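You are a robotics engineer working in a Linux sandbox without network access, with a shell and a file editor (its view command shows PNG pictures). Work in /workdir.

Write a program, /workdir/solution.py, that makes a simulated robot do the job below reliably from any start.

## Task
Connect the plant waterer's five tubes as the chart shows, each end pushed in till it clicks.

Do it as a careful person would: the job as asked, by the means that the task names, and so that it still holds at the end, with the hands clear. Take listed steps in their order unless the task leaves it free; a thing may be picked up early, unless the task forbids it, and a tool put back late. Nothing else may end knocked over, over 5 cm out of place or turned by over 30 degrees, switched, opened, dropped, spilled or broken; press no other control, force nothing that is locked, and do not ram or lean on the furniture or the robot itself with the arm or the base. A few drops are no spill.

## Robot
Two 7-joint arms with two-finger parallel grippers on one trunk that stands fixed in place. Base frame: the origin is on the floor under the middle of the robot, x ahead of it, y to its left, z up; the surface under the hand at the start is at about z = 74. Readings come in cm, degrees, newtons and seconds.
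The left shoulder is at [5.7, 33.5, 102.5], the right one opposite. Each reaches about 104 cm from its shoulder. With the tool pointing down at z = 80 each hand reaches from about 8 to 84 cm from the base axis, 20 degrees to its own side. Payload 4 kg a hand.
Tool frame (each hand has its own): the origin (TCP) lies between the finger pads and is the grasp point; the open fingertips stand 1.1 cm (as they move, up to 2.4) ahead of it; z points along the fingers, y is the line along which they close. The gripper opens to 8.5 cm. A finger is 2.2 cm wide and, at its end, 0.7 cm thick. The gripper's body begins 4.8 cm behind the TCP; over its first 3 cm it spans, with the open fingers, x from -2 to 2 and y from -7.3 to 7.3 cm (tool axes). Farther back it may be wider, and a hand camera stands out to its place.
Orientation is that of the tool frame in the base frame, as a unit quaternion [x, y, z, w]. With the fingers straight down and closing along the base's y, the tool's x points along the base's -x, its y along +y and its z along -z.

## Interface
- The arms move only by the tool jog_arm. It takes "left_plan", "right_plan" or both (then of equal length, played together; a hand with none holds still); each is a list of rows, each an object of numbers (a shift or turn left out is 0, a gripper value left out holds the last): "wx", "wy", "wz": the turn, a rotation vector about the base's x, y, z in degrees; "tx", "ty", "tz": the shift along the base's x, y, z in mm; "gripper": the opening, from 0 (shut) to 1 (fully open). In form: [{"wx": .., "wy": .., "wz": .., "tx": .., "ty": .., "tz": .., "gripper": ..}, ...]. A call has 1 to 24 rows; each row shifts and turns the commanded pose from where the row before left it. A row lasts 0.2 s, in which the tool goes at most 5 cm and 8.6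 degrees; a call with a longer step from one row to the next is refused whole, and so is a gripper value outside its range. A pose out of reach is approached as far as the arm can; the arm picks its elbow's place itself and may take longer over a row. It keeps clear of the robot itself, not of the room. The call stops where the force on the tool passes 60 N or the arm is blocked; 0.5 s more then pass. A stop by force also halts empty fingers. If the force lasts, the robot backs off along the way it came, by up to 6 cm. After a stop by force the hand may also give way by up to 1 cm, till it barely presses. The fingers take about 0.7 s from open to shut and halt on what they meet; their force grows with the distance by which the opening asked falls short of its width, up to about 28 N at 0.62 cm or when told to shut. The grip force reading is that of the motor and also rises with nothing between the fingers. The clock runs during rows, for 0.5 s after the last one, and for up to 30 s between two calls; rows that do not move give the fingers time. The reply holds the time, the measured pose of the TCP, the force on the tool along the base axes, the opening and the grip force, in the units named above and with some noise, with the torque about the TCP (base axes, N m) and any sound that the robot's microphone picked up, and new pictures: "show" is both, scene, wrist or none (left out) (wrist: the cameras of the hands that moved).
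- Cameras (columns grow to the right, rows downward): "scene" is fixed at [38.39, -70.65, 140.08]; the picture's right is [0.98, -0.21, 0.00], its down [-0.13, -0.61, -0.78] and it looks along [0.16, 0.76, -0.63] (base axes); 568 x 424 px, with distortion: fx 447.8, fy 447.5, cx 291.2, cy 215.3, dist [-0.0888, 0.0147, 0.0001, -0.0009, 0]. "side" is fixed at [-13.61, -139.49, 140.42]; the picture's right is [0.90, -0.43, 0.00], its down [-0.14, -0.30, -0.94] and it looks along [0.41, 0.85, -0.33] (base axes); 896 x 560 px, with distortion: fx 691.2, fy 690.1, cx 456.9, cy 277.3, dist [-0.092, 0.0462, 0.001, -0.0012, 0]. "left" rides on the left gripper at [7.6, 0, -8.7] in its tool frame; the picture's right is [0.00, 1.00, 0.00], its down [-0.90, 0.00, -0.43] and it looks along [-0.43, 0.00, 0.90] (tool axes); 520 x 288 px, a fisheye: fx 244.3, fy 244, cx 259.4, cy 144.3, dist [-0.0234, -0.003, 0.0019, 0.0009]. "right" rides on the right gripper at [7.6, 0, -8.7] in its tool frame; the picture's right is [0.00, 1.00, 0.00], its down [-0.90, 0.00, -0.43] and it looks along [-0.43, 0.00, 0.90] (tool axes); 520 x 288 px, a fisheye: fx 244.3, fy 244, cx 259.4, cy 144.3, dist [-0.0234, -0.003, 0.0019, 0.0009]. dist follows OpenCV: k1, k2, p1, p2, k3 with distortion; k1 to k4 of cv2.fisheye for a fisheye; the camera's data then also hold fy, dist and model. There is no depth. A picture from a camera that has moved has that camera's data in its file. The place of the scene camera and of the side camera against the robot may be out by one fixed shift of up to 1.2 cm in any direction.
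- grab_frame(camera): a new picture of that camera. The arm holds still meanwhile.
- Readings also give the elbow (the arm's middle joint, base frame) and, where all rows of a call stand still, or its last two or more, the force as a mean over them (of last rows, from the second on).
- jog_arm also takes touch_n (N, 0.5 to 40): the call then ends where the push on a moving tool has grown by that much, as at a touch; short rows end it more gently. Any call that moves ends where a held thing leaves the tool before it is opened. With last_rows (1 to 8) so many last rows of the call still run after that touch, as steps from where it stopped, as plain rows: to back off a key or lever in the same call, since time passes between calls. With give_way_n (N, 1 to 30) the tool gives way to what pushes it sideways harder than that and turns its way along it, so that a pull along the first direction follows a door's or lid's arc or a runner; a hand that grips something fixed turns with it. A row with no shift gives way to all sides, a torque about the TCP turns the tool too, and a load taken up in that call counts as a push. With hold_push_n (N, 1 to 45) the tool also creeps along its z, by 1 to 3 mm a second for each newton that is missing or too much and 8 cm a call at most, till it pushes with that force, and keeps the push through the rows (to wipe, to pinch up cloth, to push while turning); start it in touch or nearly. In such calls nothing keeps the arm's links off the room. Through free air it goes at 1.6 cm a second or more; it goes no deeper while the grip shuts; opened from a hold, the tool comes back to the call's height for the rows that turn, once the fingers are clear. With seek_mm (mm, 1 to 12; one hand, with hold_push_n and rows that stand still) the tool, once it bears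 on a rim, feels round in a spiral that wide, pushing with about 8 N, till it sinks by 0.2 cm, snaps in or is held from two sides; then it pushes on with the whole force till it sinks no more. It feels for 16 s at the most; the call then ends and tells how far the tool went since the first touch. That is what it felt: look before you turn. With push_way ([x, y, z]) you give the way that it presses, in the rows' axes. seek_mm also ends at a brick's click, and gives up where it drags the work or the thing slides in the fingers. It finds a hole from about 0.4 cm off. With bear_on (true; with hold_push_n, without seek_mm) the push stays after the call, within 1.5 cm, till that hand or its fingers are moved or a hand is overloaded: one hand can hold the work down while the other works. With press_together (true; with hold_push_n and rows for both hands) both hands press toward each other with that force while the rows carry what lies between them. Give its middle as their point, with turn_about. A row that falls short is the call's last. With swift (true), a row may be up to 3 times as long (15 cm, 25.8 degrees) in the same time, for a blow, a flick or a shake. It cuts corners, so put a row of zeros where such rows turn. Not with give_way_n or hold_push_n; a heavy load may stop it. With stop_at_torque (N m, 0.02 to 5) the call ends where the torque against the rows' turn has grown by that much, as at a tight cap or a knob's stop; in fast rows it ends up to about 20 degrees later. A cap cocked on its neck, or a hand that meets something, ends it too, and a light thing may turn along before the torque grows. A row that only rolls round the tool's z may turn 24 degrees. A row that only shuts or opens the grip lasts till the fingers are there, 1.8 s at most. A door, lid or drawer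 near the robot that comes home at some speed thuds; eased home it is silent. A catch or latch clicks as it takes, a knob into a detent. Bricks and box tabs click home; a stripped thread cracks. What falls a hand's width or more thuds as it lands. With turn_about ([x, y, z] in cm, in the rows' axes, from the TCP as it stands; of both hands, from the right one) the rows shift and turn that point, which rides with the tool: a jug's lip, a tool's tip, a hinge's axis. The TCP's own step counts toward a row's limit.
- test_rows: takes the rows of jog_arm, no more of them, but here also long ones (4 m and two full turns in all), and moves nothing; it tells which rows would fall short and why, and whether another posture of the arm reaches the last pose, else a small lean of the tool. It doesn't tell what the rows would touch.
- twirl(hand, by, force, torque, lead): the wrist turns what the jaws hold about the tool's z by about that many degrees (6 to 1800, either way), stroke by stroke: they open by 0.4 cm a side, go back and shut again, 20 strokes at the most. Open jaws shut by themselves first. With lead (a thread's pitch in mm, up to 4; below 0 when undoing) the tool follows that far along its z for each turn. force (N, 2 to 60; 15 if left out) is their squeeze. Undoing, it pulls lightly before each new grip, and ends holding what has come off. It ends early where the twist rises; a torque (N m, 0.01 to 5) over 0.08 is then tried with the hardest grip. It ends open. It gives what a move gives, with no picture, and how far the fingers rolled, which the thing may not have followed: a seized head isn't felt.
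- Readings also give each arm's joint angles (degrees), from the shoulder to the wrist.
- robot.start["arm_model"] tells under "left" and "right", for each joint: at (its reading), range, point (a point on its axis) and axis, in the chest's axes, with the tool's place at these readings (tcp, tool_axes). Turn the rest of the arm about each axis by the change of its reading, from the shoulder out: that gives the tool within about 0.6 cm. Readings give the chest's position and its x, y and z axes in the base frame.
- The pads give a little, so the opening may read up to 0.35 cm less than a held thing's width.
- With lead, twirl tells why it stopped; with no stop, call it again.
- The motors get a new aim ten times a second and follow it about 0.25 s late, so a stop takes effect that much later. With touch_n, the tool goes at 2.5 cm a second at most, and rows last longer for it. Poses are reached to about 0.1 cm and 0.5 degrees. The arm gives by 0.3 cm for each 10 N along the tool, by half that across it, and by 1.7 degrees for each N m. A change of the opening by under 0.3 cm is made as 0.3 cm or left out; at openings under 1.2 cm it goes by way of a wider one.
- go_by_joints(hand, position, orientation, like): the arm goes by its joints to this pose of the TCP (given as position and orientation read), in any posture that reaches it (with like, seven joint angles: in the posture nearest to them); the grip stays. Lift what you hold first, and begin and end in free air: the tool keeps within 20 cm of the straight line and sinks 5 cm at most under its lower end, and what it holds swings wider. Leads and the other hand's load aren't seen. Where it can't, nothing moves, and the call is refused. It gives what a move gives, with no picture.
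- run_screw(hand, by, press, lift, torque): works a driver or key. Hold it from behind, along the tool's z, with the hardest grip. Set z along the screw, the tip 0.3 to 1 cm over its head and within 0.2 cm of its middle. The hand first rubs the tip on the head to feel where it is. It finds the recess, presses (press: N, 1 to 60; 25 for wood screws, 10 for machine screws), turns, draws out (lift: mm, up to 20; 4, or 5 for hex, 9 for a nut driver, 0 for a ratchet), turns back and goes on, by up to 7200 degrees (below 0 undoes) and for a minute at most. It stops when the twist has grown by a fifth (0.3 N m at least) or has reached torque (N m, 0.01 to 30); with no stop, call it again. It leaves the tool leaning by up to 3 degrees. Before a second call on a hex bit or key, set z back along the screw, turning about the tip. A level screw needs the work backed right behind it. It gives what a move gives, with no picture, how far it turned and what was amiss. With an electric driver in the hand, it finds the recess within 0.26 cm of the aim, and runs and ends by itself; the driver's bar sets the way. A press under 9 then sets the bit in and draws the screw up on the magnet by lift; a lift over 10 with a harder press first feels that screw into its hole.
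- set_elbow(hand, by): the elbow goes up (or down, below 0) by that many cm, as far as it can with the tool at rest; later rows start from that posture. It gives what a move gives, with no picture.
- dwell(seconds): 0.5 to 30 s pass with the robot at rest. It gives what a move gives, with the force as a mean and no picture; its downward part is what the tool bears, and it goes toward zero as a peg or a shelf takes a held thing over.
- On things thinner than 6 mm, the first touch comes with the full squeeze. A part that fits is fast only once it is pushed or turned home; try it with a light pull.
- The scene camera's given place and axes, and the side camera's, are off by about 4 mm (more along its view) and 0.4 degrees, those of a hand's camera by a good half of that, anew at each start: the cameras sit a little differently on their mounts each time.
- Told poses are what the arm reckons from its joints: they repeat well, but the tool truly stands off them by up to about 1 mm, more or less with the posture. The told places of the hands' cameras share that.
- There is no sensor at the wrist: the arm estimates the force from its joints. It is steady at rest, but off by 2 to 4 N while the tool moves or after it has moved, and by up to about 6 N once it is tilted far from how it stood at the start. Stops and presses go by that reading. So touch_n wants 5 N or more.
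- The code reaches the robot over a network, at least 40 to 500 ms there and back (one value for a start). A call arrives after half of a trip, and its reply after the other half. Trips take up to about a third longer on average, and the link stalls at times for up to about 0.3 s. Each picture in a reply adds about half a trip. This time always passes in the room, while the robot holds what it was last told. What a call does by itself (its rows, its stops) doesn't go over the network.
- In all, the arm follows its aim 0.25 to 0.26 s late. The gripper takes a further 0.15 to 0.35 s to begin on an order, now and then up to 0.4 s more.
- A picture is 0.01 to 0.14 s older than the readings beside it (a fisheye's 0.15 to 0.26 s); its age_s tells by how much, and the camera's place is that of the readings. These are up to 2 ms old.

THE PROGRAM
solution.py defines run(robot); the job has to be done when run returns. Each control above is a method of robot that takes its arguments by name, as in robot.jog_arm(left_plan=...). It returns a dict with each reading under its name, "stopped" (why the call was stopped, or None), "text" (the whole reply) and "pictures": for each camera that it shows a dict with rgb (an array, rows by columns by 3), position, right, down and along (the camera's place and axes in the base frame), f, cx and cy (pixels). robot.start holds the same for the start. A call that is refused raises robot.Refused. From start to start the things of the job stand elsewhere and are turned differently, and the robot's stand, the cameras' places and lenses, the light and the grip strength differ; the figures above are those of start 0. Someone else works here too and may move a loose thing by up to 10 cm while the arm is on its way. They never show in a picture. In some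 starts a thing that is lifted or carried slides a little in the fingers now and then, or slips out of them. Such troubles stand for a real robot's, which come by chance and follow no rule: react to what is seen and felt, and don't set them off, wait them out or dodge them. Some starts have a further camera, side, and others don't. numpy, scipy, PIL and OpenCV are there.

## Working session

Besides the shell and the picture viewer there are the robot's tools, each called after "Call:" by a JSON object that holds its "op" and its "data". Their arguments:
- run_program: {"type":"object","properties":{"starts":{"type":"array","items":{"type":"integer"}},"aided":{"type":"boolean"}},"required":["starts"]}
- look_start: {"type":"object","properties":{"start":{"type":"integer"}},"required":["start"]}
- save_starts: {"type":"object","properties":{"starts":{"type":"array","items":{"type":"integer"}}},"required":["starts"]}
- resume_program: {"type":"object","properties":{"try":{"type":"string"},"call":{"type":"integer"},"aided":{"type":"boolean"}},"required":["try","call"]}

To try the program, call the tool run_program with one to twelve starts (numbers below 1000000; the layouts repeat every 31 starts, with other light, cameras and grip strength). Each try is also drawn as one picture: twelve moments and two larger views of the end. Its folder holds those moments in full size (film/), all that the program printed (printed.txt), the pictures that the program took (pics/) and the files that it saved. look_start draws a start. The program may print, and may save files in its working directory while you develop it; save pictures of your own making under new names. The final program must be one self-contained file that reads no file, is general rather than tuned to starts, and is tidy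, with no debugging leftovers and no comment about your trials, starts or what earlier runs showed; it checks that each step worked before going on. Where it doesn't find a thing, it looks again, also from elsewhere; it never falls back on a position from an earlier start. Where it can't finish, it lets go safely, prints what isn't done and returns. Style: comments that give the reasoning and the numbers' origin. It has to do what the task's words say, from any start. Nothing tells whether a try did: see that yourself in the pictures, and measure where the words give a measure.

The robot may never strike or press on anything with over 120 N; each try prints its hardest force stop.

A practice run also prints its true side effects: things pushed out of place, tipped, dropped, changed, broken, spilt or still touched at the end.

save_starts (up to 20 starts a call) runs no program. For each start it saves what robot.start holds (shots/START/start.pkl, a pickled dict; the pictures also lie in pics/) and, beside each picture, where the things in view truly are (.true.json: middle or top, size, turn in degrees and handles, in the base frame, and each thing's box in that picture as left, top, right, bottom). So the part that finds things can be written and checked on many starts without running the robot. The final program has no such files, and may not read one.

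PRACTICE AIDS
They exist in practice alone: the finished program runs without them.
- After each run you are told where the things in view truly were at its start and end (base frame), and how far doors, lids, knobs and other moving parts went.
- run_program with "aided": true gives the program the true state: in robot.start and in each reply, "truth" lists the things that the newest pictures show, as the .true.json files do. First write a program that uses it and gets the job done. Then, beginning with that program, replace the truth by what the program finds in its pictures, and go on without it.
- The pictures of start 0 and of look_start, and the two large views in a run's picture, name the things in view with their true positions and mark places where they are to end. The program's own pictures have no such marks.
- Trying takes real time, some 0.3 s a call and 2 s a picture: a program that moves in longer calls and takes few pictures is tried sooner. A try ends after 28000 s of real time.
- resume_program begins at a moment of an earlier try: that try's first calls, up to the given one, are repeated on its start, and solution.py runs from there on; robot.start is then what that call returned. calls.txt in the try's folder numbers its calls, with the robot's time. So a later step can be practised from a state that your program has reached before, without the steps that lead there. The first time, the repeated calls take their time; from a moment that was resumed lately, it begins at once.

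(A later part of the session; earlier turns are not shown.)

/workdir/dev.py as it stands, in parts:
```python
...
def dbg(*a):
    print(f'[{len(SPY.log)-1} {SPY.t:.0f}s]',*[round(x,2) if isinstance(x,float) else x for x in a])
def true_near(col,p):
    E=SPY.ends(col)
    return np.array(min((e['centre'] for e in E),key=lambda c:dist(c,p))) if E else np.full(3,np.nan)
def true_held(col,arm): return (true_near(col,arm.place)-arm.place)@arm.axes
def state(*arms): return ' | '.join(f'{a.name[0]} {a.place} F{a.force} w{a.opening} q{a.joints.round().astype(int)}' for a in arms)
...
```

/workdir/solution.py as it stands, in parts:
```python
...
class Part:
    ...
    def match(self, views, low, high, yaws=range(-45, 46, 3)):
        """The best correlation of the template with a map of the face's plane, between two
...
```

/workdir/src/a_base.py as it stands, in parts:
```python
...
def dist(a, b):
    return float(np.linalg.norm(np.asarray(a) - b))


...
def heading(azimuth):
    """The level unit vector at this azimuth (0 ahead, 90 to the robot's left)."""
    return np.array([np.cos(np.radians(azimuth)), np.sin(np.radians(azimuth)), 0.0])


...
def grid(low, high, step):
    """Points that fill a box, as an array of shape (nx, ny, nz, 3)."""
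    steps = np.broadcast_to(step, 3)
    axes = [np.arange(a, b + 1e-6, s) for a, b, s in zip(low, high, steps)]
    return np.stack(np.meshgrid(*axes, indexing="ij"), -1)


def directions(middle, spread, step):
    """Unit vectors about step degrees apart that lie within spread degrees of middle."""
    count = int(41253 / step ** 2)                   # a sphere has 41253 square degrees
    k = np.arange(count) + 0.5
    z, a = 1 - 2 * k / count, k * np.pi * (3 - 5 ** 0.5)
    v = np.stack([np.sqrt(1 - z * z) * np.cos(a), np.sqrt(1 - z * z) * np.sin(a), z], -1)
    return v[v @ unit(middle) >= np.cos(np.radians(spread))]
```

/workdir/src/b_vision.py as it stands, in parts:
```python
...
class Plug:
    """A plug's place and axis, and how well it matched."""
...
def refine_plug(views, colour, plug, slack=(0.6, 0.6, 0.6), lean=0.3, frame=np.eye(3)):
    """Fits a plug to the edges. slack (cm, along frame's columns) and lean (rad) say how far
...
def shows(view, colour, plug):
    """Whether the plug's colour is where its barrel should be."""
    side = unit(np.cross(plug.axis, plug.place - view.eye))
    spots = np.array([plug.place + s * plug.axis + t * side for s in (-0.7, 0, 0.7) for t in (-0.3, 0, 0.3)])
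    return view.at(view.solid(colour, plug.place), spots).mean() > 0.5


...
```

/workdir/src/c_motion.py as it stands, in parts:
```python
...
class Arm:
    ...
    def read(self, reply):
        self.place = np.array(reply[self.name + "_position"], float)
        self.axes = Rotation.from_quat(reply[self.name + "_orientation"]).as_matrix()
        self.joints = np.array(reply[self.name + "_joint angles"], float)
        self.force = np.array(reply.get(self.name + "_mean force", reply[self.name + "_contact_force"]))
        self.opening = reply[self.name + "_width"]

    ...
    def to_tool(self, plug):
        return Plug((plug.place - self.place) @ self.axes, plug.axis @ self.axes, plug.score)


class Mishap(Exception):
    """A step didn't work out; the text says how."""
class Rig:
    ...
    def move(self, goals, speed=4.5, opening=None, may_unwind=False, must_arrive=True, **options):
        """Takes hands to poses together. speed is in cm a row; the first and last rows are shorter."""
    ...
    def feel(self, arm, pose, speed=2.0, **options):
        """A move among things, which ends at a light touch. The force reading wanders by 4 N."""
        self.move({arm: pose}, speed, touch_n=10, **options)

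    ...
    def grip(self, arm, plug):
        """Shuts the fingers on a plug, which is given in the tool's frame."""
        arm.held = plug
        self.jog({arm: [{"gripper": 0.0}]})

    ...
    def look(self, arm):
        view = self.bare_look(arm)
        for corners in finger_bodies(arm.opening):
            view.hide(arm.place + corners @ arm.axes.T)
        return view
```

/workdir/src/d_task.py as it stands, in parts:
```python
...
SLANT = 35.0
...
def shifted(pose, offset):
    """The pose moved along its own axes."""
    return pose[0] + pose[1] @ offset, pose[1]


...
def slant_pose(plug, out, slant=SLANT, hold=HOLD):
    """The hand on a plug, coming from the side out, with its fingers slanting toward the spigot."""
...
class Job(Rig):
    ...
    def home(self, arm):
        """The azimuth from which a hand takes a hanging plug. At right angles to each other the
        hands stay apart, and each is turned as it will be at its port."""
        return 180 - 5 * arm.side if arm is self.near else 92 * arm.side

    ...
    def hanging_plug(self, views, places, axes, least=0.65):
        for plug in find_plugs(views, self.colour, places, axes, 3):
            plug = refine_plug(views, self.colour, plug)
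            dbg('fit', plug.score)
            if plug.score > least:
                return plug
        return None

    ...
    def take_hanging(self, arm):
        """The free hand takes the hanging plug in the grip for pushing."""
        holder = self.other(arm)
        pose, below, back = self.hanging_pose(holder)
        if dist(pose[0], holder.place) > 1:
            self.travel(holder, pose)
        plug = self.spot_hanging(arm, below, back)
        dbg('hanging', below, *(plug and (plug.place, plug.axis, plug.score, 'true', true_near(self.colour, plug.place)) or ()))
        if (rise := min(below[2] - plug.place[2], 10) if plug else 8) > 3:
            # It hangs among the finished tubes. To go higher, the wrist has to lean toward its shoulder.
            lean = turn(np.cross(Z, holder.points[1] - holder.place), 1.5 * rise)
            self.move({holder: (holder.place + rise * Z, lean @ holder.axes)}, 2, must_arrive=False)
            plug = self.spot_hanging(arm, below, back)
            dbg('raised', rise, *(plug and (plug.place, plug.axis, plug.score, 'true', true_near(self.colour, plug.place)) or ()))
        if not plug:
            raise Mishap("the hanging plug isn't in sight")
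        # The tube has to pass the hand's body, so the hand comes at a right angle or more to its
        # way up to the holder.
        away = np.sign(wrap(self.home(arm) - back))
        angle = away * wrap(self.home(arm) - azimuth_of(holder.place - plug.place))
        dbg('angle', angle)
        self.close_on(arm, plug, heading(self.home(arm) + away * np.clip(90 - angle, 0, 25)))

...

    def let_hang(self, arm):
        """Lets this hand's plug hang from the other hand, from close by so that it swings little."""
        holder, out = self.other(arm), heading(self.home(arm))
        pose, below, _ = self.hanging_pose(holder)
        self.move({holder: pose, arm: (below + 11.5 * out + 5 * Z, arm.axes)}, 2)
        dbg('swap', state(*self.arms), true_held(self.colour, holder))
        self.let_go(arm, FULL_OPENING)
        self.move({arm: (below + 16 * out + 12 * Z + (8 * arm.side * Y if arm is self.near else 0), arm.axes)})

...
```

```bash
cd /workdir && cat src/a_base.py src/c_motion.py
```

```text
import contextlib
import time

import cv2
import numpy as np
from scipy import ndimage
from scipy.optimize import least_squares
from scipy.spatial import cKDTree
from scipy.spatial.transform import Rotation

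X, Y, Z = np.eye(3)
TABLE = 74.0
NEAR_EDGE = 17.0    # the table's edge is about this far before the pump's ports
FULL_OPENING = 8.5
CAMERA = np.array([7.6, 0.0, -8.7])     # a hand's camera in its tool's frame

# A plug, measured in close pictures: a coloured barrel, a steel spigot ahead of it and a grey
# cone behind it. Its place is the barrel's middle, its axis points to the spigot.
BARREL_R, BARREL_HALF = 0.7, 1.3
SPIGOT, CONE, CONE_R = 0.8, 0.8, 0.5
RIM = 1.22      # the barrel's edges are rounded, so its rims show this far from its middle
TUBE_R = 0.25
# A port is an upright grey boss with a dark mouth. Its place is the middle of its top.
BOSS_R, BOSS_HEIGHT, MOUTH_R = 1.1, 1.2, 0.3

# Shares of red, green and blue in the tubes' colours once the table is balanced to grey.
HUES = {"red": (0.60, 0.215, 0.185), "yellow": (0.487, 0.417, 0.096),
        "blue": (0.157, 0.29, 0.553), "green": (0.235, 0.50, 0.265)}


def unit(v):
    v = np.asarray(v, float)
    return v / np.maximum(np.linalg.norm(v, axis=-1, keepdims=True), 1e-9)


def dist(a, b):
    return float(np.linalg.norm(np.asarray(a) - b))


def turn(axis, degrees):
    return Rotation.from_rotvec(unit(axis) * np.radians(degrees)).as_matrix()


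def heading(azimuth):
    """The level unit vector at this azimuth (0 ahead, 90 to the robot's left)."""
    return np.array([np.cos(np.radians(azimuth)), np.sin(np.radians(azimuth)), 0.0])


def azimuth_of(v):
    return float(np.degrees(np.arctan2(v[1], v[0])))


def angle_between(a, b):
    return float(np.degrees(np.arccos(np.clip(unit(a) @ unit(b), -1, 1))))


def wrap(degrees):
    return (degrees + 180) % 360 - 180


def ramp(x, low, high):
    """0 at low, 1 at high and straight in between; high may be the smaller one."""
    return np.clip((x - low) / (high - low), 0, 1)


def grid(low, high, step):
    """Points that fill a box, as an array of shape (nx, ny, nz, 3)."""
    steps = np.broadcast_to(step, 3)
    axes = [np.arange(a, b + 1e-6, s) for a, b, s in zip(low, high, steps)]
    return np.stack(np.meshgrid(*axes, indexing="ij"), -1)


def directions(middle, spread, step):
    """Unit vectors about step degrees apart that lie within spread degrees of middle."""
    count = int(41253 / step ** 2)                   # a sphere has 41253 square degrees
    k = np.arange(count) + 0.5
    z, a = 1 - 2 * k / count, k * np.pi * (3 - 5 ** 0.5)
    v = np.stack([np.sqrt(1 - z * z) * np.cos(a), np.sqrt(1 - z * z) * np.sin(a), z], -1)
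    return v[v @ unit(middle) >= np.cos(np.radians(spread))]


# ---------------------------------------------------------------------------- moving

DOWN = np.diag([-1.0, 1.0, -1.0])   # fingers down, camera toward the robot
ELBOW_OUT = 13.0    # with the elbows this far outward the arms keep apart, and no upper arm is upright


def tool_axes(camera_azimuth, tilt=0.0, lean_azimuth=None):
    """The hand with its camera toward one azimuth, leaning by tilt toward that or another one."""
    lean = camera_azimuth if lean_azimuth is None else lean_azimuth
    return turn(heading(lean + 90), tilt) @ turn(Z, camera_azimuth - 180) @ DOWN


def lean_and_spin(axes):
    """Splits an orientation into a lean (a level rotation vector) and the camera's azimuth."""
    up = -axes[:, 2]
    lean = unit(np.cross(Z, up)) * np.arccos(np.clip(up[2], -1, 1))
    return lean, azimuth_of(Rotation.from_rotvec(-lean).apply(axes[:, 0]))


def finger_bodies(opening):
    """Corners of boxes that hold the fingers and their links, in the tool's frame."""
    tip, half = 2.4 - 1.3 * (opening / FULL_OPENING) ** 2, opening / 2
    # Each end of a box: its z, its half width along x, and from where to where it spans y.
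    finger = ((tip, 1.15, half, half + 0.8), (tip - 3.8, 1.4, half, half + 1.5))
    links = ((tip - 3.8, 1.9, half, half + 3.3), (-8.0, 3.0, min(half, 1.0), 7.5))
    return [np.array([[x * width, sign * y, z] for z, width, *span in body for x in (-1, 1) for y in span])
            for body in (finger, links) for sign in (1, -1)]


class Leg:
    """A stretch of a hand's way: straight, with lean and spin changing evenly."""

    def __init__(self, start, end, extra_spin=0):
        self.start, self.end = start, end
        self.lean, self.spin = lean_and_spin(start[1])
        lean, spin = lean_and_spin(end[1])
        self.more_lean, self.more_spin = lean - self.lean, wrap(spin - self.spin) + extra_spin
        self.length = dist(start[0], end[0])
        # Lean and spin add up unevenly, so the angle is reckoned at the fastest rate on the way.
        steps = Rotation.from_matrix([self.pose(share)[1] for share in np.linspace(0, 1, 9)])
        self.angle = 8 * np.degrees((steps[1:] * steps[:-1].inv()).magnitude().max())

    def pose(self, share):
        lean = Rotation.from_rotvec(self.lean + share * self.more_lean).as_matrix()
        return (self.start[0] + share * (self.end[0] - self.start[0]),
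                lean @ tool_axes(self.spin + share * self.more_spin))

    def rows(self, shares):
        poses = [self.pose(s) for s in shares]
        steps = [np.r_[10 * (b[0] - a[0]), Rotation.from_matrix(b[1] @ a[1].T).as_rotvec(degrees=True)]
                 for a, b in zip(poses, poses[1:])]
        return [dict(zip(("tx", "ty", "tz", "wx", "wy", "wz"), map(float, s))) for s in steps]


class Arm:
    """One arm: its last readings, and a model of how its joints will move."""

    def __init__(self, name, start):
        self.name, self.side = name, 1 if name == "left" else -1
        model = start["arm_model"][name]
        chest, origin = np.array(start["chest axes"]).T, np.array(start["chest position"])
        self.zero, self.limit = np.array(model["at"]), np.array(model["range"])
        self.points = np.array(model["point"]) @ chest.T + origin
        self.hinges = unit(np.array(model["axis"]) @ chest.T)
        self.tool = chest @ model["tcp"] + origin, chest @ np.array(model["tool_axes"]).T
        self.read(start)
        self.grey = None            # the table's colour to its camera
        self.mount = np.zeros(3)    # how far that camera sits off its told place
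        self.held = None            # the plug between its fingers, in the tool's frame
        self.ready = False          # whether that grip is fit to push the plug home

    def read(self, reply):
        self.place = np.array(reply[self.name + "_position"], float)
        self.axes = Rotation.from_quat(reply[self.name + "_orientation"]).as_matrix()
        self.joints = np.array(reply[self.name + "_joint angles"], float)
        self.force = np.array(reply.get(self.name + "_mean force", reply[self.name + "_contact_force"]))
        self.opening = reply[self.name + "_width"]

    @property
    def pose(self):
        return self.place, self.axes

    def forward(self, joints):
        """The tool's place and axes, and each joint's point and axis."""
        turns = Rotation.from_rotvec(self.hinges * np.radians(joints - self.zero)[:, None]).as_matrix()
        axes, shift, points, hinges = np.eye(3), np.zeros(3), [], []
        for point, hinge, own in zip(self.points, self.hinges, turns):
            points.append(axes @ point + shift)
            hinges.append(axes @ hinge)
            shift, axes = shift + axes @ (point - own @ point), axes @ own
        return axes @ self.tool[0] + shift, axes @ self.tool[1], np.array(points), np.array(hinges)

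    def follow(self, leg):
        """The joints after a leg, and the strain on it: how far the tool misses (cm) and a
        twentieth of the degrees by which joints want to pass their stops.

        Like the robot, it takes the least joint motion and holds a joint at its stop.
        """
        count, joints, worst, excess = int(max(leg.length / 4, leg.angle / 10)) + 1, self.joints, 0.0, 0.0
        for k in range(1, count + 1):
            goal, goal_axes = leg.pose(k / count)
            for attempt in range(4):
                place, axes, points, hinges = self.forward(joints)
                miss = np.r_[(goal - place) / 20, Rotation.from_matrix(goal_axes @ axes.T).as_rotvec()]
                if attempt == 3 or np.linalg.norm(miss) < 0.003:
                    break
                slopes = np.r_[np.cross(hinges, place - points).T / 20, hinges.T]
                for _ in range(2):
                    step = np.degrees(slopes.T @ np.linalg.solve(slopes @ slopes.T + 1e-3 * np.eye(6), miss))
                    moved = np.clip(joints + step, self.limit[:, 0] + 1, self.limit[:, 1] - 1)
                    excess += abs(joints + step - moved).sum()
                    slopes = slopes * (moved == joints + step)
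                joints = moved
            worst = max(worst, 20 * np.linalg.norm(miss), (14 - joints[1]) / 5)
        return joints, worst + excess / 20

    def leg_to(self, pose, may_unwind=True):
        """The leg to a pose. The last joint can't pass its stop, so the hand may have to spin
        the long way round."""
        leg = Leg(self.pose, pose)
        if may_unwind:
            strain = self.follow(leg)[1]
            if strain > 0.8:
                other = Leg(self.pose, pose, -360 * np.sign(leg.more_spin))
                if self.follow(other)[1] + 0.5 < strain:
                    return other
        return leg

    def elbow_out(self, joints):
        """How far the elbow stands to the arm's own side of the upright plane through shoulder
        and wrist."""
        points = self.forward(joints)[2]
        return self.side * (points[3] - points[1]) @ unit(np.cross(Z, points[5] - points[1]))

    def posture(self, pose):
        """Joints for a pose with the elbow up and outward."""
        def misses(joints):
            place, axes = self.forward(joints)[:2]
            return np.r_[place - pose[0], 20 * Rotation.from_matrix(axes @ pose[1].T).as_rotvec(),
                         0.05 * (self.elbow_out(joints) - ELBOW_OUT)]

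        bounds = self.limit[:, 0] + 4, self.limit[:, 1] - 4
        bounds[0][[1, 5]] = 10      # shoulder and wrist bend one way only
        fits = [least_squares(misses, [0, 35, -30, 85, 10, 70, last], bounds=bounds, max_nfev=40)
                for last in (-120, 0, 120)]
        return min(fits, key=lambda fit: fit.cost + 1e-7 * np.sum(fit.x[:3] ** 2)).x

    def reaches(self, pose):
        return dist(self.forward(self.posture(pose))[0], pose[0]) < 0.3

    def to_room(self, plug):
        return Plug(self.place + self.axes @ plug.place, self.axes @ plug.axis, plug.score)

    def to_tool(self, plug):
        return Plug((plug.place - self.place) @ self.axes, plug.axis @ self.axes, plug.score)


class Mishap(Exception):
    """A step didn't work out; the text says how."""


class Rig:
    """The robot with both arms and their cameras."""

    def __init__(self, robot):
        self.robot = robot
        self.clicks = 0
        self.arms = self.left, self.right = Arm("left", robot.start), Arm("right", robot.start)

    def other(self, arm):
        return self.right if arm is self.left else self.left

    def call(self, control, **arguments):
        reply = getattr(self.robot, control)(**arguments)
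        for arm in self.arms:
            arm.read(reply)
        self.clicks += any(line.startswith("heard") and ("snap" in line or "click" in line)
                           for line in reply["text"].splitlines())
        return reply

    def jog(self, plans, **options):
        """Plays rows, and checks that the hands which moved still have their plugs. A barrel reads
        1.33 to 1.41 cm between the pads. A plug that has clicked needs no more holding."""
        clicks = self.clicks
        reply = self.call("jog_arm", **{arm.name + "_plan": rows for arm, rows in plans.items()}, **options)
        for arm in plans:
            if arm.held and self.clicks == clicks and not 1.2 < arm.opening < 1.6:
                arm.held = None
                raise Mishap(f"the {arm.name} hand has no hold of the plug")
        return reply

    def move(self, goals, speed=4.5, opening=None, may_unwind=False, must_arrive=True, **options):
        """Takes hands to poses together. speed is in cm a row; the first and last rows are shorter."""
        legs = {arm: arm.leg_to(pose, may_unwind) for arm, pose in goals.items()}
        # The robot takes 8.6 degrees a row at most.
        need = max(max(leg.length / speed, leg.angle / min(8.2, 3 * speed)) for leg in legs.values())
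        sizes = np.r_[0.5, np.ones(max(int(np.ceil(need - 1)), 0)), 0.5]
        shares = np.r_[0, np.cumsum(sizes) / sizes.sum()]
        plans = {arm: leg.rows(shares) for arm, leg in legs.items()}
        for arm, width in (opening or {}).items():
            plans[arm][0]["gripper"] = width / FULL_OPENING
        for k in range(0, len(sizes), 24):
            reply = self.jog({arm: rows[k:k + 24] for arm, rows in plans.items()}, **options)
            if reply["stopped"]:
                break
        for arm, (place, axes) in goals.items():
            if must_arrive and (dist(arm.place, place) > 0.6 or angle_between(arm.axes[:, 0], axes[:, 0]) > 3):
                raise Mishap(f"the {arm.name} hand " + ("met something" if reply["stopped"] else "fell short"))

    def feel(self, arm, pose, speed=2.0, **options):
        """A move among things, which ends at a light touch. The force reading wanders by 4 N."""
        self.move({arm: pose}, speed, touch_n=10, **options)

    def travel(self, arm, pose, opening=None):
        """Takes an empty hand through free air, and mends the arm's posture if that has drifted."""
        joints, strain = arm.follow(arm.leg_to(pose))
        if strain > 0.8 or abs(arm.elbow_out(joints) - ELBOW_OUT) > 5:
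            try:
                self.call("go_by_joints", hand=arm.name, position=pose[0].tolist(),
                          orientation=Rotation.from_matrix(pose[1]).as_quat().tolist(),
                          like=arm.posture(pose).tolist())
            except self.robot.Refused:
                pass                # the rows below then take it there in its present posture
        self.move({arm: pose}, 3 if arm.held else 4.5, {arm: opening} if opening else None, may_unwind=True)

    def grip(self, arm, plug):
        """Shuts the fingers on a plug, which is given in the tool's frame."""
        arm.held = plug
        self.jog({arm: [{"gripper": 0.0}]})

    def let_go(self, arm, opening):
        arm.held = None
        self.jog({arm: [{"gripper": opening / FULL_OPENING}]})

    def bare_look(self, arm):
        time.sleep(0.35)            # a picture is up to 0.26 s old, and the arm follows 0.25 s late
        return View(self.robot.grab_frame(camera=arm.name)["pictures"][arm.name], arm.grey, arm.axes @ arm.mount)

    def look(self, arm):
        view = self.bare_look(arm)
        for corners in finger_bodies(arm.opening):
            view.hide(arm.place + corners @ arm.axes.T)
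        return view
```

```bash
cd /workdir && mkdir -p old/src_028 && cp src/*.py old/src_028/ && python3 - <<'EOF'
p='src/d_task.py'
s=open(p).read()
a=s.index("        # The tube has to pass the hand's body, so the hand comes at a right angle or more to its")
b=s.index("    def let_hang(self, arm):")
new='''        self.close_on(arm, plug)

    def close_on(self, arm, plug):
        """Brings the fingers round a hanging plug and shuts them. It may still creep, so only
        pictures from near by count: two from 6.5 cm off, and one from between the fingers."""
        out, views = heading(self.home(arm)), []
        for side in (-3.8, 3.8):
            self.feel(arm, shifted(slant_pose(plug, out, self.slant), [0, side, -6.5]))
            views.append(self.look(arm))
        plug = self.hanging_plug(views, grid(plug.place - 1.5, plug.place + 1.5, 0.15), directions(plug.axis, 12, 5))
        if not plug:
            raise Mishap("the hanging plug has moved")
        dbg('close', plug.place, plug.axis, plug.score, 'true', true_near(self.colour, plug.place) - plug.place)
        pose = slant_pose(plug, out, self.slant)
        self.move({arm: shifted(pose, [0, 0, -5])}, opening={arm: 4.0})
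        self.move({arm: pose}, 1.5)
        views.append(self.look(arm))
        dbg('last', dist(refine_plug(views[-1:], self.colour, plug).place, plug.place), 'true', (true_near(self.colour, plug.place) - plug.place) @ arm.axes)
        # One picture alone places a plug to within 1 cm.
        if not shows(views[-1], self.colour, plug) or dist(refine_plug(views[-1:], self.colour, plug).place, plug.place) > 1.2:
            self.slant = SLANT + 8      # gives the tube 1.5 cm more room beside the hand's body
            raise Mishap("the hand has pushed the hanging plug aside")
        held = arm.to_tool(refine_plug(views, self.colour, plug))
        self.grip(arm, Plug(held.place * [1, 0, 1], held.axis * [1, 0, 1]))     # the pads centre it
        arm.ready, self.slant = True, SLANT
        dbg('took', state(arm), arm.held.place, 'true', true_held(self.colour, arm))

'''
s=s[:a]+new+s[b:]
open(p,'w').write(s)
EOF
cat src/b_vision.py
```

```text
# ---------------------------------------------------------------------------- seeing

class View:
    """One picture of a hand's fisheye camera, balanced so that the table is (1, 1, 1)."""

    def __init__(self, picture, grey=None, shift=0.0):
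        self.eye = np.array(picture["position"], float) + shift
        self.axes = np.array([picture[k] for k in ("right", "down", "along")], float)
        self.focal = np.array([picture["f"], picture["fy"]], float)
        self.middle = np.array([picture["cx"], picture["cy"]], float)
        self.lens = np.array(picture["dist"], float)
        self.rgb = picture["rgb"].astype(np.float32)
        # The lens's round rim cuts off the corners, about 255 px from the middle.
        rows, cols = np.indices(self.rgb.shape[:2])
        self.free = (np.hypot(cols - self.middle[0], rows - self.middle[1]) < 250).astype(np.float32)
        self.grey = self.table_colour() if grey is None else grey
        self.rgb /= self.grey.astype(np.float32)
        self.masks = {}

    def table_colour(self):
        """The table fills most of what lies before the robot, so the median is its colour."""
        spots = grid([34, -35, TABLE], [60, 35, TABLE], 1.0).reshape(-1, 3)
        colours = self.at(self.rgb, spots[self.sees(spots)])
        return np.median(colours, axis=0) if len(colours) > 50 else np.median(self.rgb, axis=(0, 1))

    def project(self, points):
        p = (np.asarray(points, float) - self.eye) @ self.axes.T
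        r = np.hypot(p[..., 0], p[..., 1]) + 1e-12
        t = np.arctan2(r, p[..., 2])
        s = t * np.polyval(np.r_[self.lens[::-1], 1], t * t) / r
        return p[..., :2] * s[..., None] * self.focal + self.middle

    def cm_per_pixel(self, point):
        return dist(point, self.eye) / self.focal[0]

    @staticmethod
    def sample(image, pixels):
        """The image's values at pixels of any shape; 0 outside of it."""
        flat = pixels.reshape(-1, 2).astype(np.float32)
        padded = np.zeros((len(flat) // 1024 + 1, 1024, 2), np.float32)
        padded.reshape(-1, 2)[:len(flat)] = np.clip(flat, -9, 9999)
        values = cv2.remap(image, padded, None, cv2.INTER_LINEAR)
        return values.reshape(-1, *image.shape[2:])[:len(flat)].reshape(pixels.shape[:-1] + image.shape[2:])

    def at(self, image, points):
        return self.sample(image, self.project(points))

    def sees(self, points):
        return self.at(self.free, points) > 0.5

    def hide(self, corners):
        """Marks the outline of a convex body, such as a finger, as showing nothing."""
        outline = cv2.convexHull(np.clip(self.project(corners), -2000, 2000).astype(np.int32))
        cv2.fillConvexPoly(self.free, outline, 0)

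    def blurred(self, image, point, cm):
        return cv2.GaussianBlur(image, (0, 0), max(cm / self.cm_per_pixel(point), 0.5))

    def mask(self, colour):
        """How far each pixel has this tube's colour, from 0 to 1."""
        if colour not in self.masks:
            rgb = cv2.GaussianBlur(self.rgb, (0, 0), 0.7)
            # The added 0.06 keeps the grain of dark pixels from passing for colour.
            tint = (rgb + 0.06) / (rgb + 0.06).sum(-1, keepdims=True) - 1 / 3
            depth = np.linalg.norm(tint, axis=-1) + 1e-6
            if colour == "black":
                # A black barrel has 0.2 to 0.5 of the table's brightness.
                mask = ramp(rgb.max(-1), 0.72, 0.48) * ramp(depth, 0.11, 0.06)
            else:
                hue = np.array(HUES[colour]) - 1 / 3
                off = np.degrees(np.arccos(np.clip(tint @ unit(hue) / depth, -1, 1)))
                # The trough's terracotta is only some 13 degrees of hue from the red.
                near, far = (7, 15) if colour == "red" else (14, 26)
                mask = ramp(depth / np.linalg.norm(hue), 0.22, 0.55) * ramp(off, far, near)
            self.masks[colour] = (mask * self.free).astype(np.float32)
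        return self.masks[colour]

    def disc(self, point, cm):
        size = int(cm / self.cm_per_pixel(point)) | 1
        return cv2.getStructuringElement(cv2.MORPH_ELLIPSE, (size, size))

    def solid(self, colour, point):
        """The mask with glints filled in; on a barrel they are stripes up to 0.6 cm wide."""
        return cv2.morphologyEx(self.mask(colour), cv2.MORPH_CLOSE, self.disc(point, 0.8))

    def strength(self, colour):
        """Like mask, but linear in the pixels' values, so that blur doesn't shift its edges. For
        black it levels off above mid grey, or the chart's print would outweigh the plug before it."""
        if colour == "black":
            return -np.tanh(self.rgb.mean(-1) / 0.6)
        return (self.rgb @ unit(np.array(HUES[colour]) - 1 / 3)).astype(np.float32)

    def contrast(self, colour):
        """Falls by 1 or more from a tube to what is behind it. For black that is a ratio of 1.6
        in brightness, which also tells it from the tank's dark lid."""
        if colour == "black":
            return -2.1 * np.log(cv2.GaussianBlur(self.rgb, (0, 0), 0.7).max(-1) + 0.05)
        return 1.4 * self.mask(colour)

    def edges(self, image, points, outward, reach, signed):
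        """Looks for an edge across each point, up to reach pixels either way.

        Gives the edges' pixels, their normals and their steepness. With signed, only an edge
        counts at which the image falls outward.
        """
        pixels = self.project(points)
        across = unit(np.cross(outward, points - self.eye))
        along = self.project(points + 0.1 * across) - pixels
        normal = unit(along[:, ::-1] * [1, -1])
        normal *= np.sign((normal * (self.project(points + 0.1 * outward) - pixels)).sum(1))[:, None]
        steps = np.arange(-reach - 1, reach + 1.01, 0.25)
        spots = (pixels[:, None, None] + steps[:, None, None] * normal[:, None, None]
                 + np.array([-1, 0, 1])[:, None] * along[:, None, None])
        slope = -4 * ndimage.gaussian_filter1d(self.sample(image, spots).mean(2), 3, axis=1, order=1)
        slope = np.maximum(slope, 0) if signed else np.linalg.norm(slope, axis=-1)
        peaks = (slope[:, 1:-1] >= slope[:, :-2]) & (slope[:, 1:-1] > slope[:, 2:])
        rating = slope[:, 1:-1] * peaks * np.exp(-(steps[1:-1] / reach) ** 2) * (abs(steps[1:-1]) <= reach)
        k, i = rating.argmax(1) + 1, np.arange(len(points))
        before, top, after = slope[i, k - 1], slope[i, k], slope[i, k + 1]
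        shift = steps[k] + 0.125 * np.clip((after - before) / (2 * top - before - after + 1e-9), -1, 1)
        shown = (self.sample(self.free, spots[:, [0, -1], 1]).min(1) > 0.5) & (rating.max(1) > 0)
        return pixels + shift[:, None] * normal, normal, top * shown


def fit_outline(views, images, outline, guess, prior, signed, reaches):
    """Moves a model till its outline lies on the edges of all views.

    outline(view, parameters) gives points and their outward directions; prior(parameters) gives
    further residuals. Returns the parameters and the share of the outline that met an edge.
    """
    x = np.append(guess, 0.0)       # the last one: by how many pixels blur swells the outline
    for reach in reaches:
        found = [v.edges(im, *outline(v, x[:-1]), reach, signed) for v, im in zip(views, images)]
        steep = np.concatenate([f[2] for f in found])
        weight = np.minimum(steep / max(np.percentile(steep, 60), 0.02), 1)

        def misses(y):
            return np.concatenate([((v.project(outline(v, y[:-1])[0]) - pixels) * normal).sum(1) + y[-1]
                                   for v, (pixels, normal, _) in zip(views, found)])

        for _ in range(2):          # edges are good to about 0.5 px; strays lose their weight
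            trust = weight / np.sqrt(1 + (misses(x) / (0.35 * reach)) ** 2) / 0.5
            x = least_squares(lambda y: np.r_[misses(y) * trust, prior(y[:-1]), y[-1] / 0.3], x,
                              diff_step=1e-5, max_nfev=8).x
    return x[:-1], float(np.mean((abs(misses(x)) < 1.0) & (weight > 0.3)))


class Plug:
    """A plug's place and axis, and how well it matched."""

    def __init__(self, place, axis, score=0.0):
        self.place, self.axis, self.score = np.array(place, float), unit(axis), score

    @property
    def tip(self):
        return self.place + (BARREL_HALF + SPIGOT) * self.axis


def plug_outline(view, place, axis):
    """Points on the edges between a barrel's colour and the rest, and their outward directions."""
    side = unit(np.cross(axis, place - view.eye))
    near = np.cross(axis, side)
    near *= np.sign(near @ (view.eye - place))
    points, outward = [], []
    flanks = [(s, BARREL_R) for s in (-1.0, -0.6, -0.2, 0.2, 0.6, 1.0)]
    # The tube leaves the cone straight, and the longer base makes the axis more exact.
    flanks += [(s, TUBE_R) for s in (-2.4, -2.8, -3.2, -3.6)]
    for s, r in flanks:
        for sign in (1, -1):
            points.append(place + s * axis + sign * r * side)
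            outward.append(sign * side)
    # An end that faces away shows its rim's near half. On an end that faces the camera the
    # colour ends at the far half of the rim, and at the near half of the cone's foot.
    for end in (1, -1):
        middle = place + end * RIM * axis
        facing = end * axis @ (view.eye - middle) > 0
        if not facing:
            arcs = [(BARREL_R, 1, t) for t in (-0.5, -0.35, -0.15, 0.15, 0.35, 0.5)]
        elif end == 1:
            arcs = [(BARREL_R, -1, t) for t in (-0.55, -0.48, -0.4, 0.4, 0.48, 0.55)]
        else:
            arcs = [(CONE_R, 1, t) for t in (-0.3, -0.2, -0.07, 0.07, 0.2, 0.3)]
        for r, half, t in arcs:
            points.append(middle + t * side + half * np.sqrt(r * r - t * t) * near)
            outward.append(end * axis)
    return np.array(points), np.array(outward)


def plug_scores(view, colour, places, axes):
    """How like a plug each place looks with each axis; about 1 for a clean one, 0 for none."""
    ray = unit(places - view.eye)[:, None]
    cos = (ray * axes).sum(-1, keepdims=True)
    along, sin = unit(axes - cos * ray), np.sqrt(1 - cos ** 2)
    # Where the barrel's colour ends in the picture, ahead and behind, and where the tube's begins.
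    front = BARREL_HALF * sin + 0.8 * BARREL_R * abs(cos)
    back = -BARREL_HALF * sin + CONE_R * cos
    tube = -(BARREL_HALF + CONE) * sin - 0.3
    pixels = view.project(places)[:, None]
    slopes = np.stack([view.project(places + 0.1 * e) - pixels[:, 0] for e in (X, Y, Z)], 1) * 10
    along, side = along @ slopes, np.cross(ray, along) @ slopes
    mask, contrast = view.solid(colour, places.mean(0)), view.contrast(colour)

    def at(image, s, t):
        return view.sample(image, pixels + s * along + t * side)

    # Each pair is a spot on the plug or its tube and one just off it.
    pairs = [((k * sin, 0.45 * t), (k * sin, 0.98 * t)) for k in (-0.9, 0, 0.9) for t in (1, -1)]
    pairs += [((front - 0.35, 0.3 * t), (front + 0.35, 0.5 * t)) for t in (1, -1)]
    pairs += [((back + 0.35, 0.2 * t), (back - 0.35, 0.2 * t)) for t in (1, -1)]
    pairs += [((tube - k, 0), (tube - k, 0.6 * t)) for k in (0.1, 1.0) for t in (1, -1)]
    edges = np.mean([np.clip(at(contrast, *on) - at(contrast, *off), -1, 1) for on, off in pairs], axis=0)
    inside = np.mean([at(mask, k * sin, 0) for k in (-0.5, 0.2, 0.9)], axis=0)
    return edges - 0.5 * (1 - inside)


def refine_plug(views, colour, plug, slack=(0.6, 0.6, 0.6), lean=0.3, frame=np.eye(3)):
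    """Fits a plug to the edges. slack (cm, along frame's columns) and lean (rad) say how far
    off the given plug may be."""
    def outline(view, x):
        return plug_outline(view, x[:3], unit(x[3:]))

    def prior(x):
        return np.r_[(x[:3] - plug.place) @ frame / slack, (x[3:] - plug.axis) / lean]

    first = max(2.5, 0.3 / views[0].cm_per_pixel(plug.place))
    x, share = fit_outline(views, [v.strength(colour) for v in views], outline,
                           np.r_[plug.place, plug.axis], prior, True, (first, 2.5, 1.8))
    return Plug(x[:3], x[3:], share)


def find_plugs(views, colour, places, axes, most=2):
    """The plugs of this colour among the places and axes on offer, the likeliest first."""
    places = places.reshape(-1, 3)
    middle = places.mean(0)
    # Blurred by half a barrel's radius, a barrel stays over 0.6 and a tube falls under it.
    thick, broad = (np.array([v.at(v.blurred(v.solid(colour, middle), middle, cm), places) for v in views])
                    for cm in (0.35, 1.5))
    rating = np.where(thick.min(0) > 0.5, (thick - broad).mean(0), 0)
    places, rating, best = places[rating > 0.1], rating[rating > 0.1], []
    # Only the best places are scored, blob by blob, so that a large dark thing can't hog them all.
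    while rating.any() and len(best) < 30:
        blob = np.flatnonzero((np.linalg.norm(places - places[rating.argmax()], axis=1) < 1.0) & (rating > 0))
        best.append(places[blob[np.argsort(-rating[blob])[:50]]])
        rating[blob] = 0
    if not best:
        return []
    places = np.concatenate(best)
    scores = np.mean([plug_scores(v, colour, places, axes) for v in views], axis=0)
    plugs = []
    while len(plugs) < most and scores.max() > 0.42:
        i, k = np.unravel_index(scores.argmax(), scores.shape)
        plugs.append(Plug(places[i], axes[k], float(scores[i, k])))
        # Another plug may touch this one, but can't overlap it in the picture.
        off, side = places - places[i], unit(np.cross(axes[k], places[i] - views[0].eye))
        scores[(abs(off @ axes[k]) < 2.4) & (abs(off @ side) < 1.25)] = 0
    return plugs


def shows(view, colour, plug):
    """Whether the plug's colour is where its barrel should be."""
    side = unit(np.cross(plug.axis, plug.place - view.eye))
    spots = np.array([plug.place + s * plug.axis + t * side for s in (-0.7, 0, 0.7) for t in (-0.3, 0, 0.3)])
    return view.at(view.solid(colour, plug.place), spots).mean() > 0.5


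def slide_of(views, colour, plugs):
    """How far a held plug sits ahead of where it is reckoned to be, going by the front rim of its
    barrel. plugs gives the reckoned plug for each view."""
    slides, falls = np.arange(-1.2, 1.21, 0.05), 0
    for view, plug in zip(views, plugs):
        side = unit(np.cross(plug.axis, plug.place - view.eye))
        rim = plug.place + RIM * plug.axis + 0.55 * np.cross(plug.axis, side) + np.outer(slides, plug.axis)
        barrel = view.at(view.solid(colour, plug.place), rim - 0.4 * plug.axis)
        for t in (-0.4, 0.4):
            on, off = (view.at(view.contrast(colour), rim + t * side + s * plug.axis) for s in (-0.12, 0.12))
            falls = falls + np.clip(on - off, -1, 1) * barrel
    return float(np.average(slides, weights=np.maximum(falls - 0.7 * falls.max(), 0) + 1e-9))


def tail_score(view, colour, plug):
    """How clearly a thin line runs on from a plug's cone, followed for 8 cm; about 1 for a tube.
    Leaves and other things of a plug's colour and size have none."""
    step = 0.5 / view.cm_per_pixel(plug.place)
    spot, beyond = view.project(plug.place - np.outer([2.2, 3.2], plug.axis))
    angle, contrast, lines = azimuth_of(beyond - spot), view.contrast(colour), []
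    for _ in range(16):
        angles = angle + np.arange(-20, 21, 4)
        ways = np.array([heading(a)[:2] for a in angles]) * step
        spots = spot + np.array([1, 2])[:, None, None] * ways
        beside = [view.sample(contrast, spots + 1.3 * sign * ways[:, ::-1] * [1, -1]) for sign in (1, -1)]
        line = np.minimum(view.sample(contrast, spots) - np.maximum(*beside), 1.2).mean(0)
        best = np.argmax(line - 0.004 * abs(angles - angle))    # straight on under a crossing tube
        spot, angle = spots[0, best], angles[best]
        lines.append(np.clip(line[best], 0, 1))
    return float(np.mean(lines))


def lies_under(view, colour, others, spots):
    """How clearly another tube crosses over this one: its colour shows in a gap of this one's line."""
    def thin(name):
        """Only lines count, so that the dark floor isn't taken for the black tube."""
        return view.mask(name) * ramp(view.blurred(view.mask(name), spots.mean(0), 1.2), 0.62, 0.45)

    if not others:
        return 0.0
    own = thin(colour)
    cover = np.max([view.at(thin(name), spots) for name in others], axis=0) * (1 - view.at(own, spots))
    spots, cover = spots[cover > 0.4], cover[cover > 0.4]
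    if not len(spots):
        return 0.0
    ways = np.array([heading(a) for a in range(0, 180, 6)])
    # Half the gap is 0.5 cm at a square crossing, and more at a shallow one or under a plug.
    lines = [np.min([view.at(own, spots[:, None] + sign * (gap + step) * ways)
                     for sign in (1, -1) for step in (0, 0.4, 0.8)], axis=0).max(1) for gap in (0.5, 0.9, 1.4)]
    return float(np.minimum(np.max(lines, axis=0), cover).max())


def crowding(view, middle):
    """A picture of how thickly things of the tubes' colours lie about a point: about 0.95 on a
    barrel and 0.6 on a tube."""
    return view.blurred(np.max([view.solid(name, middle) for name in (*HUES, "black")], axis=0), middle, 0.3)


def clutter(view, points, parts):
    """How far each point may lie in some thing other than the parts, from 0 to 1. A point that is
    seen against bare table is in free air."""
    rgb = cv2.GaussianBlur(view.rgb, (0, 0), 1.0)
    light = rgb.mean(-1)
    things = ((np.ptp(rgb, axis=-1) > 0.3 * (light + 0.1)) | (light > 1.4) | (light < 0.4)).astype(np.float32)
    middle = points.reshape(-1, 3).mean(0)
    things = cv2.morphologyEx(things, cv2.MORPH_OPEN, view.disc(np.r_[middle[:2], TABLE], 2.2))     # wider than a plug
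    bare = view.at(view.blurred((1 - things) * view.free, middle, 0.7), points)
    # What lies behind a point doesn't count if it is one of the parts, or the floor beyond the
    # table's edge.
    ground = view.eye + (points - view.eye) * ((TABLE - view.eye[2]) / (points[..., 2:] - view.eye[2]))
    rays = np.linspace(points, ground, 10)
    known = np.min([part.gap(rays).min(0) for part in parts.values()], axis=0) < 1.2
    return np.where(known | (ground[..., 0] < parts["pump"].place[0] - NEAR_EDGE + 4), 0, 1 - bare)


def pad_outline():
    """Points on the edges of the fully open pads, in the tool's frame, and the way in which the
    picture gets lighter across them. Each pad is a grey plate with a dark facing; the sizes are
    means over many pictures."""
    y, tip, foot, half = FULL_OPENING / 2, 1.1, -2.43, 0.975
    edges = (([half, y, tip], [half, y + 0.6, tip], Z, 4), ([half, y, tip], [-half, y, tip], -Y, 6),
             ([-half, y, tip], [-half, y, foot], -Y, 8), ([half, y + 0.28, tip], [half, y + 0.28, foot], Y, 8),
             ([half, y + 0.28, foot], [half, y + 0.75, foot], Z, 3))
    points, lighter = [], []
    for start, end, way, count in edges:
        for t in np.linspace(0.2, 0.8, count):
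            point = start + t * np.subtract(end, start)
            across = unit(np.cross(np.subtract(end, start), point - CAMERA))
            for mirror in ([1, 1, 1], [1, -1, 1]):
                points.append(point * mirror)
                lighter.append(across * np.sign(across @ way) * mirror)
    return np.array(points), np.array(lighter)


def find_mount(views, poses):
    """How far a hand's camera sits off its told place, in the tool's frame, going by where the
    open pads appear. The error is often 3 mm, which is too much for a grip on a plug."""
    points, lighter = pad_outline()
    images = [-np.log(view.rgb.mean(-1) + 0.15) for view in views]
    poses = dict(zip(views, poses))

    def outline(view, shift):
        place, axes = poses[view]
        return place + (points - shift) @ axes.T, lighter @ axes.T

    shifts, scores = grid([-0.8] * 3, [0.8] * 3, 0.1).reshape(-1, 3), 0
    for view, image in zip(views, images):
        spots, ways = outline(view, shifts[:, None])
        steps = view.at(image, spots - 0.1 * ways) - view.at(image, spots + 0.1 * ways)
        scores = scores + np.clip(steps, -0.3, 0.3).mean(1)
    return fit_outline(views, images, outline, shifts[scores.argmax()], lambda x: x / 0.3, True, (3, 2, 1.5))[0]


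def port_outline(view, place):
    """Points on a port's rim and mouth, and their outward directions."""
    angles = np.radians(np.r_[np.arange(0, 360, 15), np.arange(0, 360, 30)])
    outward = np.stack([np.cos(angles), np.sin(angles), 0 * angles], -1)
    return place + outward * np.r_[[BOSS_R] * 24, [MOUTH_R] * 12][:, None], outward


def find_port(views, guess, within, slack=0.25):
    """A port's place within so many cm of the guess, and the share of its outline that shows.
    slack (cm) is how far off the guess's height may be."""
    places = grid(guess - [within, within, 0], guess + [within, within, 0], 0.07).reshape(-1, 3)
    scores = 0
    for view in views:
        ring, outward = port_outline(view, np.zeros(3))
        # The foot of the boss and its flanks tell the top's rim from the foot's.
        toward = unit((view.eye - guess) * [1, 1, 0])
        front = np.flatnonzero(outward[:24] @ toward > 0.2)[::2]
        flanks = np.cross(Z, toward) * np.array([[1], [-1], [1], [-1]])
        ring = np.r_[ring, ring[front] - BOSS_HEIGHT * Z, BOSS_R * flanks - np.outer([0.4, 0.4, 0.8, 0.8], Z)]
        outward = np.r_[outward, outward[front], flanks]
        along = view.project(guess + ring + 0.1 * np.cross(outward, Z)) - view.project(guess + ring)
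        normal = unit(along[:, ::-1] * [1, -1])
        light = view.blurred(np.sqrt(view.rgb[..., 2].copy()), guess, 0.07)
        slopes = np.dstack([cv2.Sobel(light, -1, 1, 0), cv2.Sobel(light, -1, 0, 1)]) / 8
        across = abs((view.at(slopes, places[:, None] + ring) * normal).sum(-1))
        # Steepness per cm, capped so that one strong edge can't outweigh a whole faint ring.
        scores = scores + np.minimum(across / view.cm_per_pixel(guess), 0.3).mean(1)
    coarse = places[scores.argmax()]

    def prior(x):
        return (x - coarse) / [1.0, 1.0, slack]

    return fit_outline(views, [v.rgb for v in views], port_outline, coarse, prior, False, (2.5, 2.0, 1.5))


class Part:
    """The pump, the trough or the tank: how it looks from above, and where it stands.

    Its own axes are u (away from the robot) and v (to the left), from the middle of its ports.
    """

    def __init__(self, ports, top, face, body, shade, marks, plants=None):
        self.ports = ports          # each port's v
        self.top = top              # height of the ports' tops
        self.face = face            # height of the face they stand on
        self.body = body            # least u, greatest u and half the length along v
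        self.shade = shade          # brightness of the face, and of the ports
        self.marks = marks          # patches on the face: u, v, half sizes, brightness
        self.boxes = [([body[0], -body[2], TABLE - 9], [body[1], body[2], face])] + ([plants] if plants else [])
        self.place, self.yaw = None, 0.0

    def to_room(self, points):
        return np.asarray(points, float) @ turn(Z, self.yaw).T + self.place * [1, 1, 0]

    def port(self, name):
        return self.to_room([0, self.ports[name], self.top])

    def gap(self, points):
        """How far points are from the part; below 0 inside it."""
        own = (points - self.place * [1, 1, 0]) @ turn(Z, self.yaw)
        beyond = np.array([np.maximum(low - own, own - high) for low, high in self.boxes])
        return (np.linalg.norm(np.maximum(beyond, 0), axis=-1) + np.minimum(beyond.max(-1), 0)).min(0)

    def template(self, yaw, step):
        """The part from above, how much each spot of that counts, and the picture's half size.
        The walls hide the table beside the face, so the rim counts little."""
        u0, u1, half = self.body
        size = step * np.ceil(np.array([max(-u0, u1) + 1.5, half + 1.5, 0]) / step)
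        u, v, _ = np.moveaxis(grid(-size, size, step)[:, :, 0] @ turn(Z, yaw), -1, 0)
        outside = np.maximum(np.maximum(u0 - u, u - u1), abs(v) - half)
        image = np.where(outside < 0, self.shade[0], 1.0)
        for mu, mv, du, dv, shade in self.marks:
            image[(abs(u - mu) < du) & (abs(v - mv) < dv)] = shade
        weight = np.select([outside < 0, outside < 1.5], [1, 0.25], 0)
        for pv in self.ports.values():
            image[np.hypot(u, v - pv) < BOSS_R] = self.shade[1]
            weight[np.hypot(u, v - pv) < 2 * BOSS_R] = 3
        return cv2.GaussianBlur(image.astype(np.float32), (0, 0), 1.0), weight.astype(np.float32), size

    def match(self, views, low, high, yaws=range(-45, 46, 3)):
        """The best correlation of the template with a map of the face's plane, between two
        corners: score, place and yaw. What the fingers hide is left out."""
        step, best = 0.3, (0.0, None, 0.0)
        height = (self.top + self.face) / 2
        margin = np.array([8.7, self.body[2] + 1.8, 0])
        spots = grid([*low, height] - margin, [*high, height] + margin, step)[:, :, 0]
        for view in views:
            seen = view.sees(spots).astype(np.float32)
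            image = np.minimum(view.at(view.rgb[..., 2].copy(), spots), 1.7)
            for yaw in yaws:
                template, weight, size = self.template(yaw, step)
                n, a, b, aa, bb, ab = (cv2.matchTemplate(seen * image ** p, weight * template ** q, cv2.TM_CCORR)
                                       for p, q in ((0, 0), (1, 0), (0, 1), (2, 0), (0, 2), (1, 1)))
                n = np.maximum(n, 1)
                spread = np.maximum(aa - a * a / n, 0.003 * n) * np.maximum(bb - b * b / n, 0.003 * n)
                scores = (ab - a * b / n) / np.sqrt(spread) * ramp(n / weight.sum(), 0.2, 0.85)
                i, k = np.unravel_index(scores.argmax(), scores.shape)
                if scores[i, k] > best[0]:
                    best = (float(scores[i, k]), spots[i, k] + size, float(yaw))
        return best


def make_parts():
    """Sizes as measured in rectified close pictures; brightness is that against the table."""
    pump = dict(zip(("IN", "1", "2", "3", "4"), 3.82 * np.array([2, 1, 0, -1, -2])))
    trough = dict(zip(("PARSLEY", "ROCKET", "OREGANO", "CHARD"), 8.25 * np.array([1.5, 0.5, -0.5, -1.5])))
    return {
        "pump": Part(pump, 79.6, 78.4, (-5.3, 2.6, 10.0), (1.6, 0.9),
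                     [(-3.0, v, 0.8, 0.5, 1.1) for v in pump.values()]),
        "trough": Part(trough, 81.8, 80.6, (-4.3, 6.8, 17.0), (0.25, 1.3),
                       [(-2.9, v, 1.1, 3.5, 1.4) for v in trough.values()], ([2, -15, TABLE], [6.9, 15, 85.3])),
        "tank": Part({"TANK": 0.0}, 85.2, 84.0, (-5.7, 4.6, 5.7), (0.45, 1.3), [(-3.2, 0, 0.7, 2.4, 0.9)]),
    }
```

```bash
cd /workdir && python3 - <<'EOF'
p='src/d_task.py'
s=open(p).read()
old=s[s.index("        views.append(self.look(arm))\n        dbg('last'"):s.index("            self.slant = SLANT + 8")]
new='''        views.append(last := self.look(arm))
        dbg('last', dist(refine_plug([last], self.colour, plug).place, plug.place), 'true', (true_near(self.colour, plug.place) - plug.place) @ arm.axes)
        # One picture alone places a plug to within 1 cm.
        if not shows(last, self.colour, plug) or dist(refine_plug([last], self.colour, plug).place, plug.place) > 1.2:
'''
s=s.replace(old,new)
open(p,'w').write(s)
EOF
cat > head.txt <<'EOF'
"""Connects the plant waterer's five tubes as its chart shows.

The hands' cameras find the pump, the trough, the tank and each tube's plugs. Each hand takes one
plug of a tube, carries it to its port and pushes it in till it clicks. Lengths are in cm, angles
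in degrees and forces in newtons, in the base frame unless a comment names another.
"""
EOF
cat > final.py <<'EOF'
import glob,re,ast
src=open('head.txt').read()+''.join(open(f).read() for f in sorted(glob.glob('src/*.py')))
src=''.join(l for l in src.splitlines(True) if not re.match(r'\s*dbg\(',l))
assert 'dbg' not in src and 'true_' not in src and 'SPY' not in src
tree=ast.parse(src)
open('solution.py','w').write(src)
# unused names
import collections
for fn in ast.walk(tree):
    if isinstance(fn,ast.FunctionDef):
        st={n.id for n in ast.walk(fn) if isinstance(n,ast.Name) and isinstance(n.ctx,ast.Store)}|{a.arg for a in fn.args.args}
        ld={n.id for n in ast.walk(fn) if isinstance(n,ast.Name) and isinstance(n.ctx,ast.Load)}
        if st-ld-{'_','self'}: print('unused in',fn.name,st-ld-{'_','self'})
words=collections.Counter(re.findall(r'\w+',src))
for n in ast.walk(tree):
    if isinstance(n,(ast.FunctionDef,ast.ClassDef)) and words[n.name]<2 and not n.name.startswith('__'): print('unused def',n.name)
for n in tree.body:
    if isinstance(n,ast.Assign):
        for t in ast.walk(n.targets[0]):
            if isinstance(t,ast.Name) and words[t.id]<2: print('unused const',t.id)
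for i,l in enumerate(src.splitlines(),1):
    if len(l)>120: print('long',i,len(l))
print(len(src.splitlines()),'lines')
EOF
python3 final.py; grep -n -i "start\b\|trial\|run \|earlier\|tried\|runs" solution.py | head -40
```

```text
unused in port_outline {'view'}
unused in spot_hanging {'holder'}
unused def run
long 977 123
long 1068 121
1435 lines
368:    """How clearly a thin line runs on from a plug's cone, followed for 8 cm; about 1 for a tube.
437:    for start, end, way, count in edges:
439:            point = start + t * np.subtract(end, start)
440:            across = unit(np.cross(np.subtract(end, start), point - CAMERA))
613:    def __init__(self, start, end, extra_spin=0):
614:        self.start, self.end = start, end
615:        self.lean, self.spin = lean_and_spin(start[1])
618:        self.length = dist(start[0], end[0])
625:        return (self.start[0] + share * (self.end[0] - self.start[0]),
638:    def __init__(self, name, start):
640:        model = start["arm_model"][name]
641:        chest, origin = np.array(start["chest axes"]).T, np.array(start["chest position"])
646:        self.read(start)
748:        self.arms = self.left, self.right = Arm("left", robot.start), Arm("right", robot.start)
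852:# and sideways) are tried in turn; the camera's line of sight is the least certain direction.
924:        self.tried = []             # grasps begun, as (place, slant, entry), so as not to repeat a bad one
1065:                for entry, start, bump in zip(ENTRIES, places, np.maximum(bumps, bumps[0])):
1066:                    spots = footprint((start, axes), entry[1], plug)
1068:                    again = sum((s == slant) + (e == entry) for spot, s, e in self.tried if dist(spot, plug.place) < 1.5)
1074:                self.tried.append((plug.place, slant, entry))
1219:        """Puts the held plug on the table beside the pump. A loose tube then runs away from the
```

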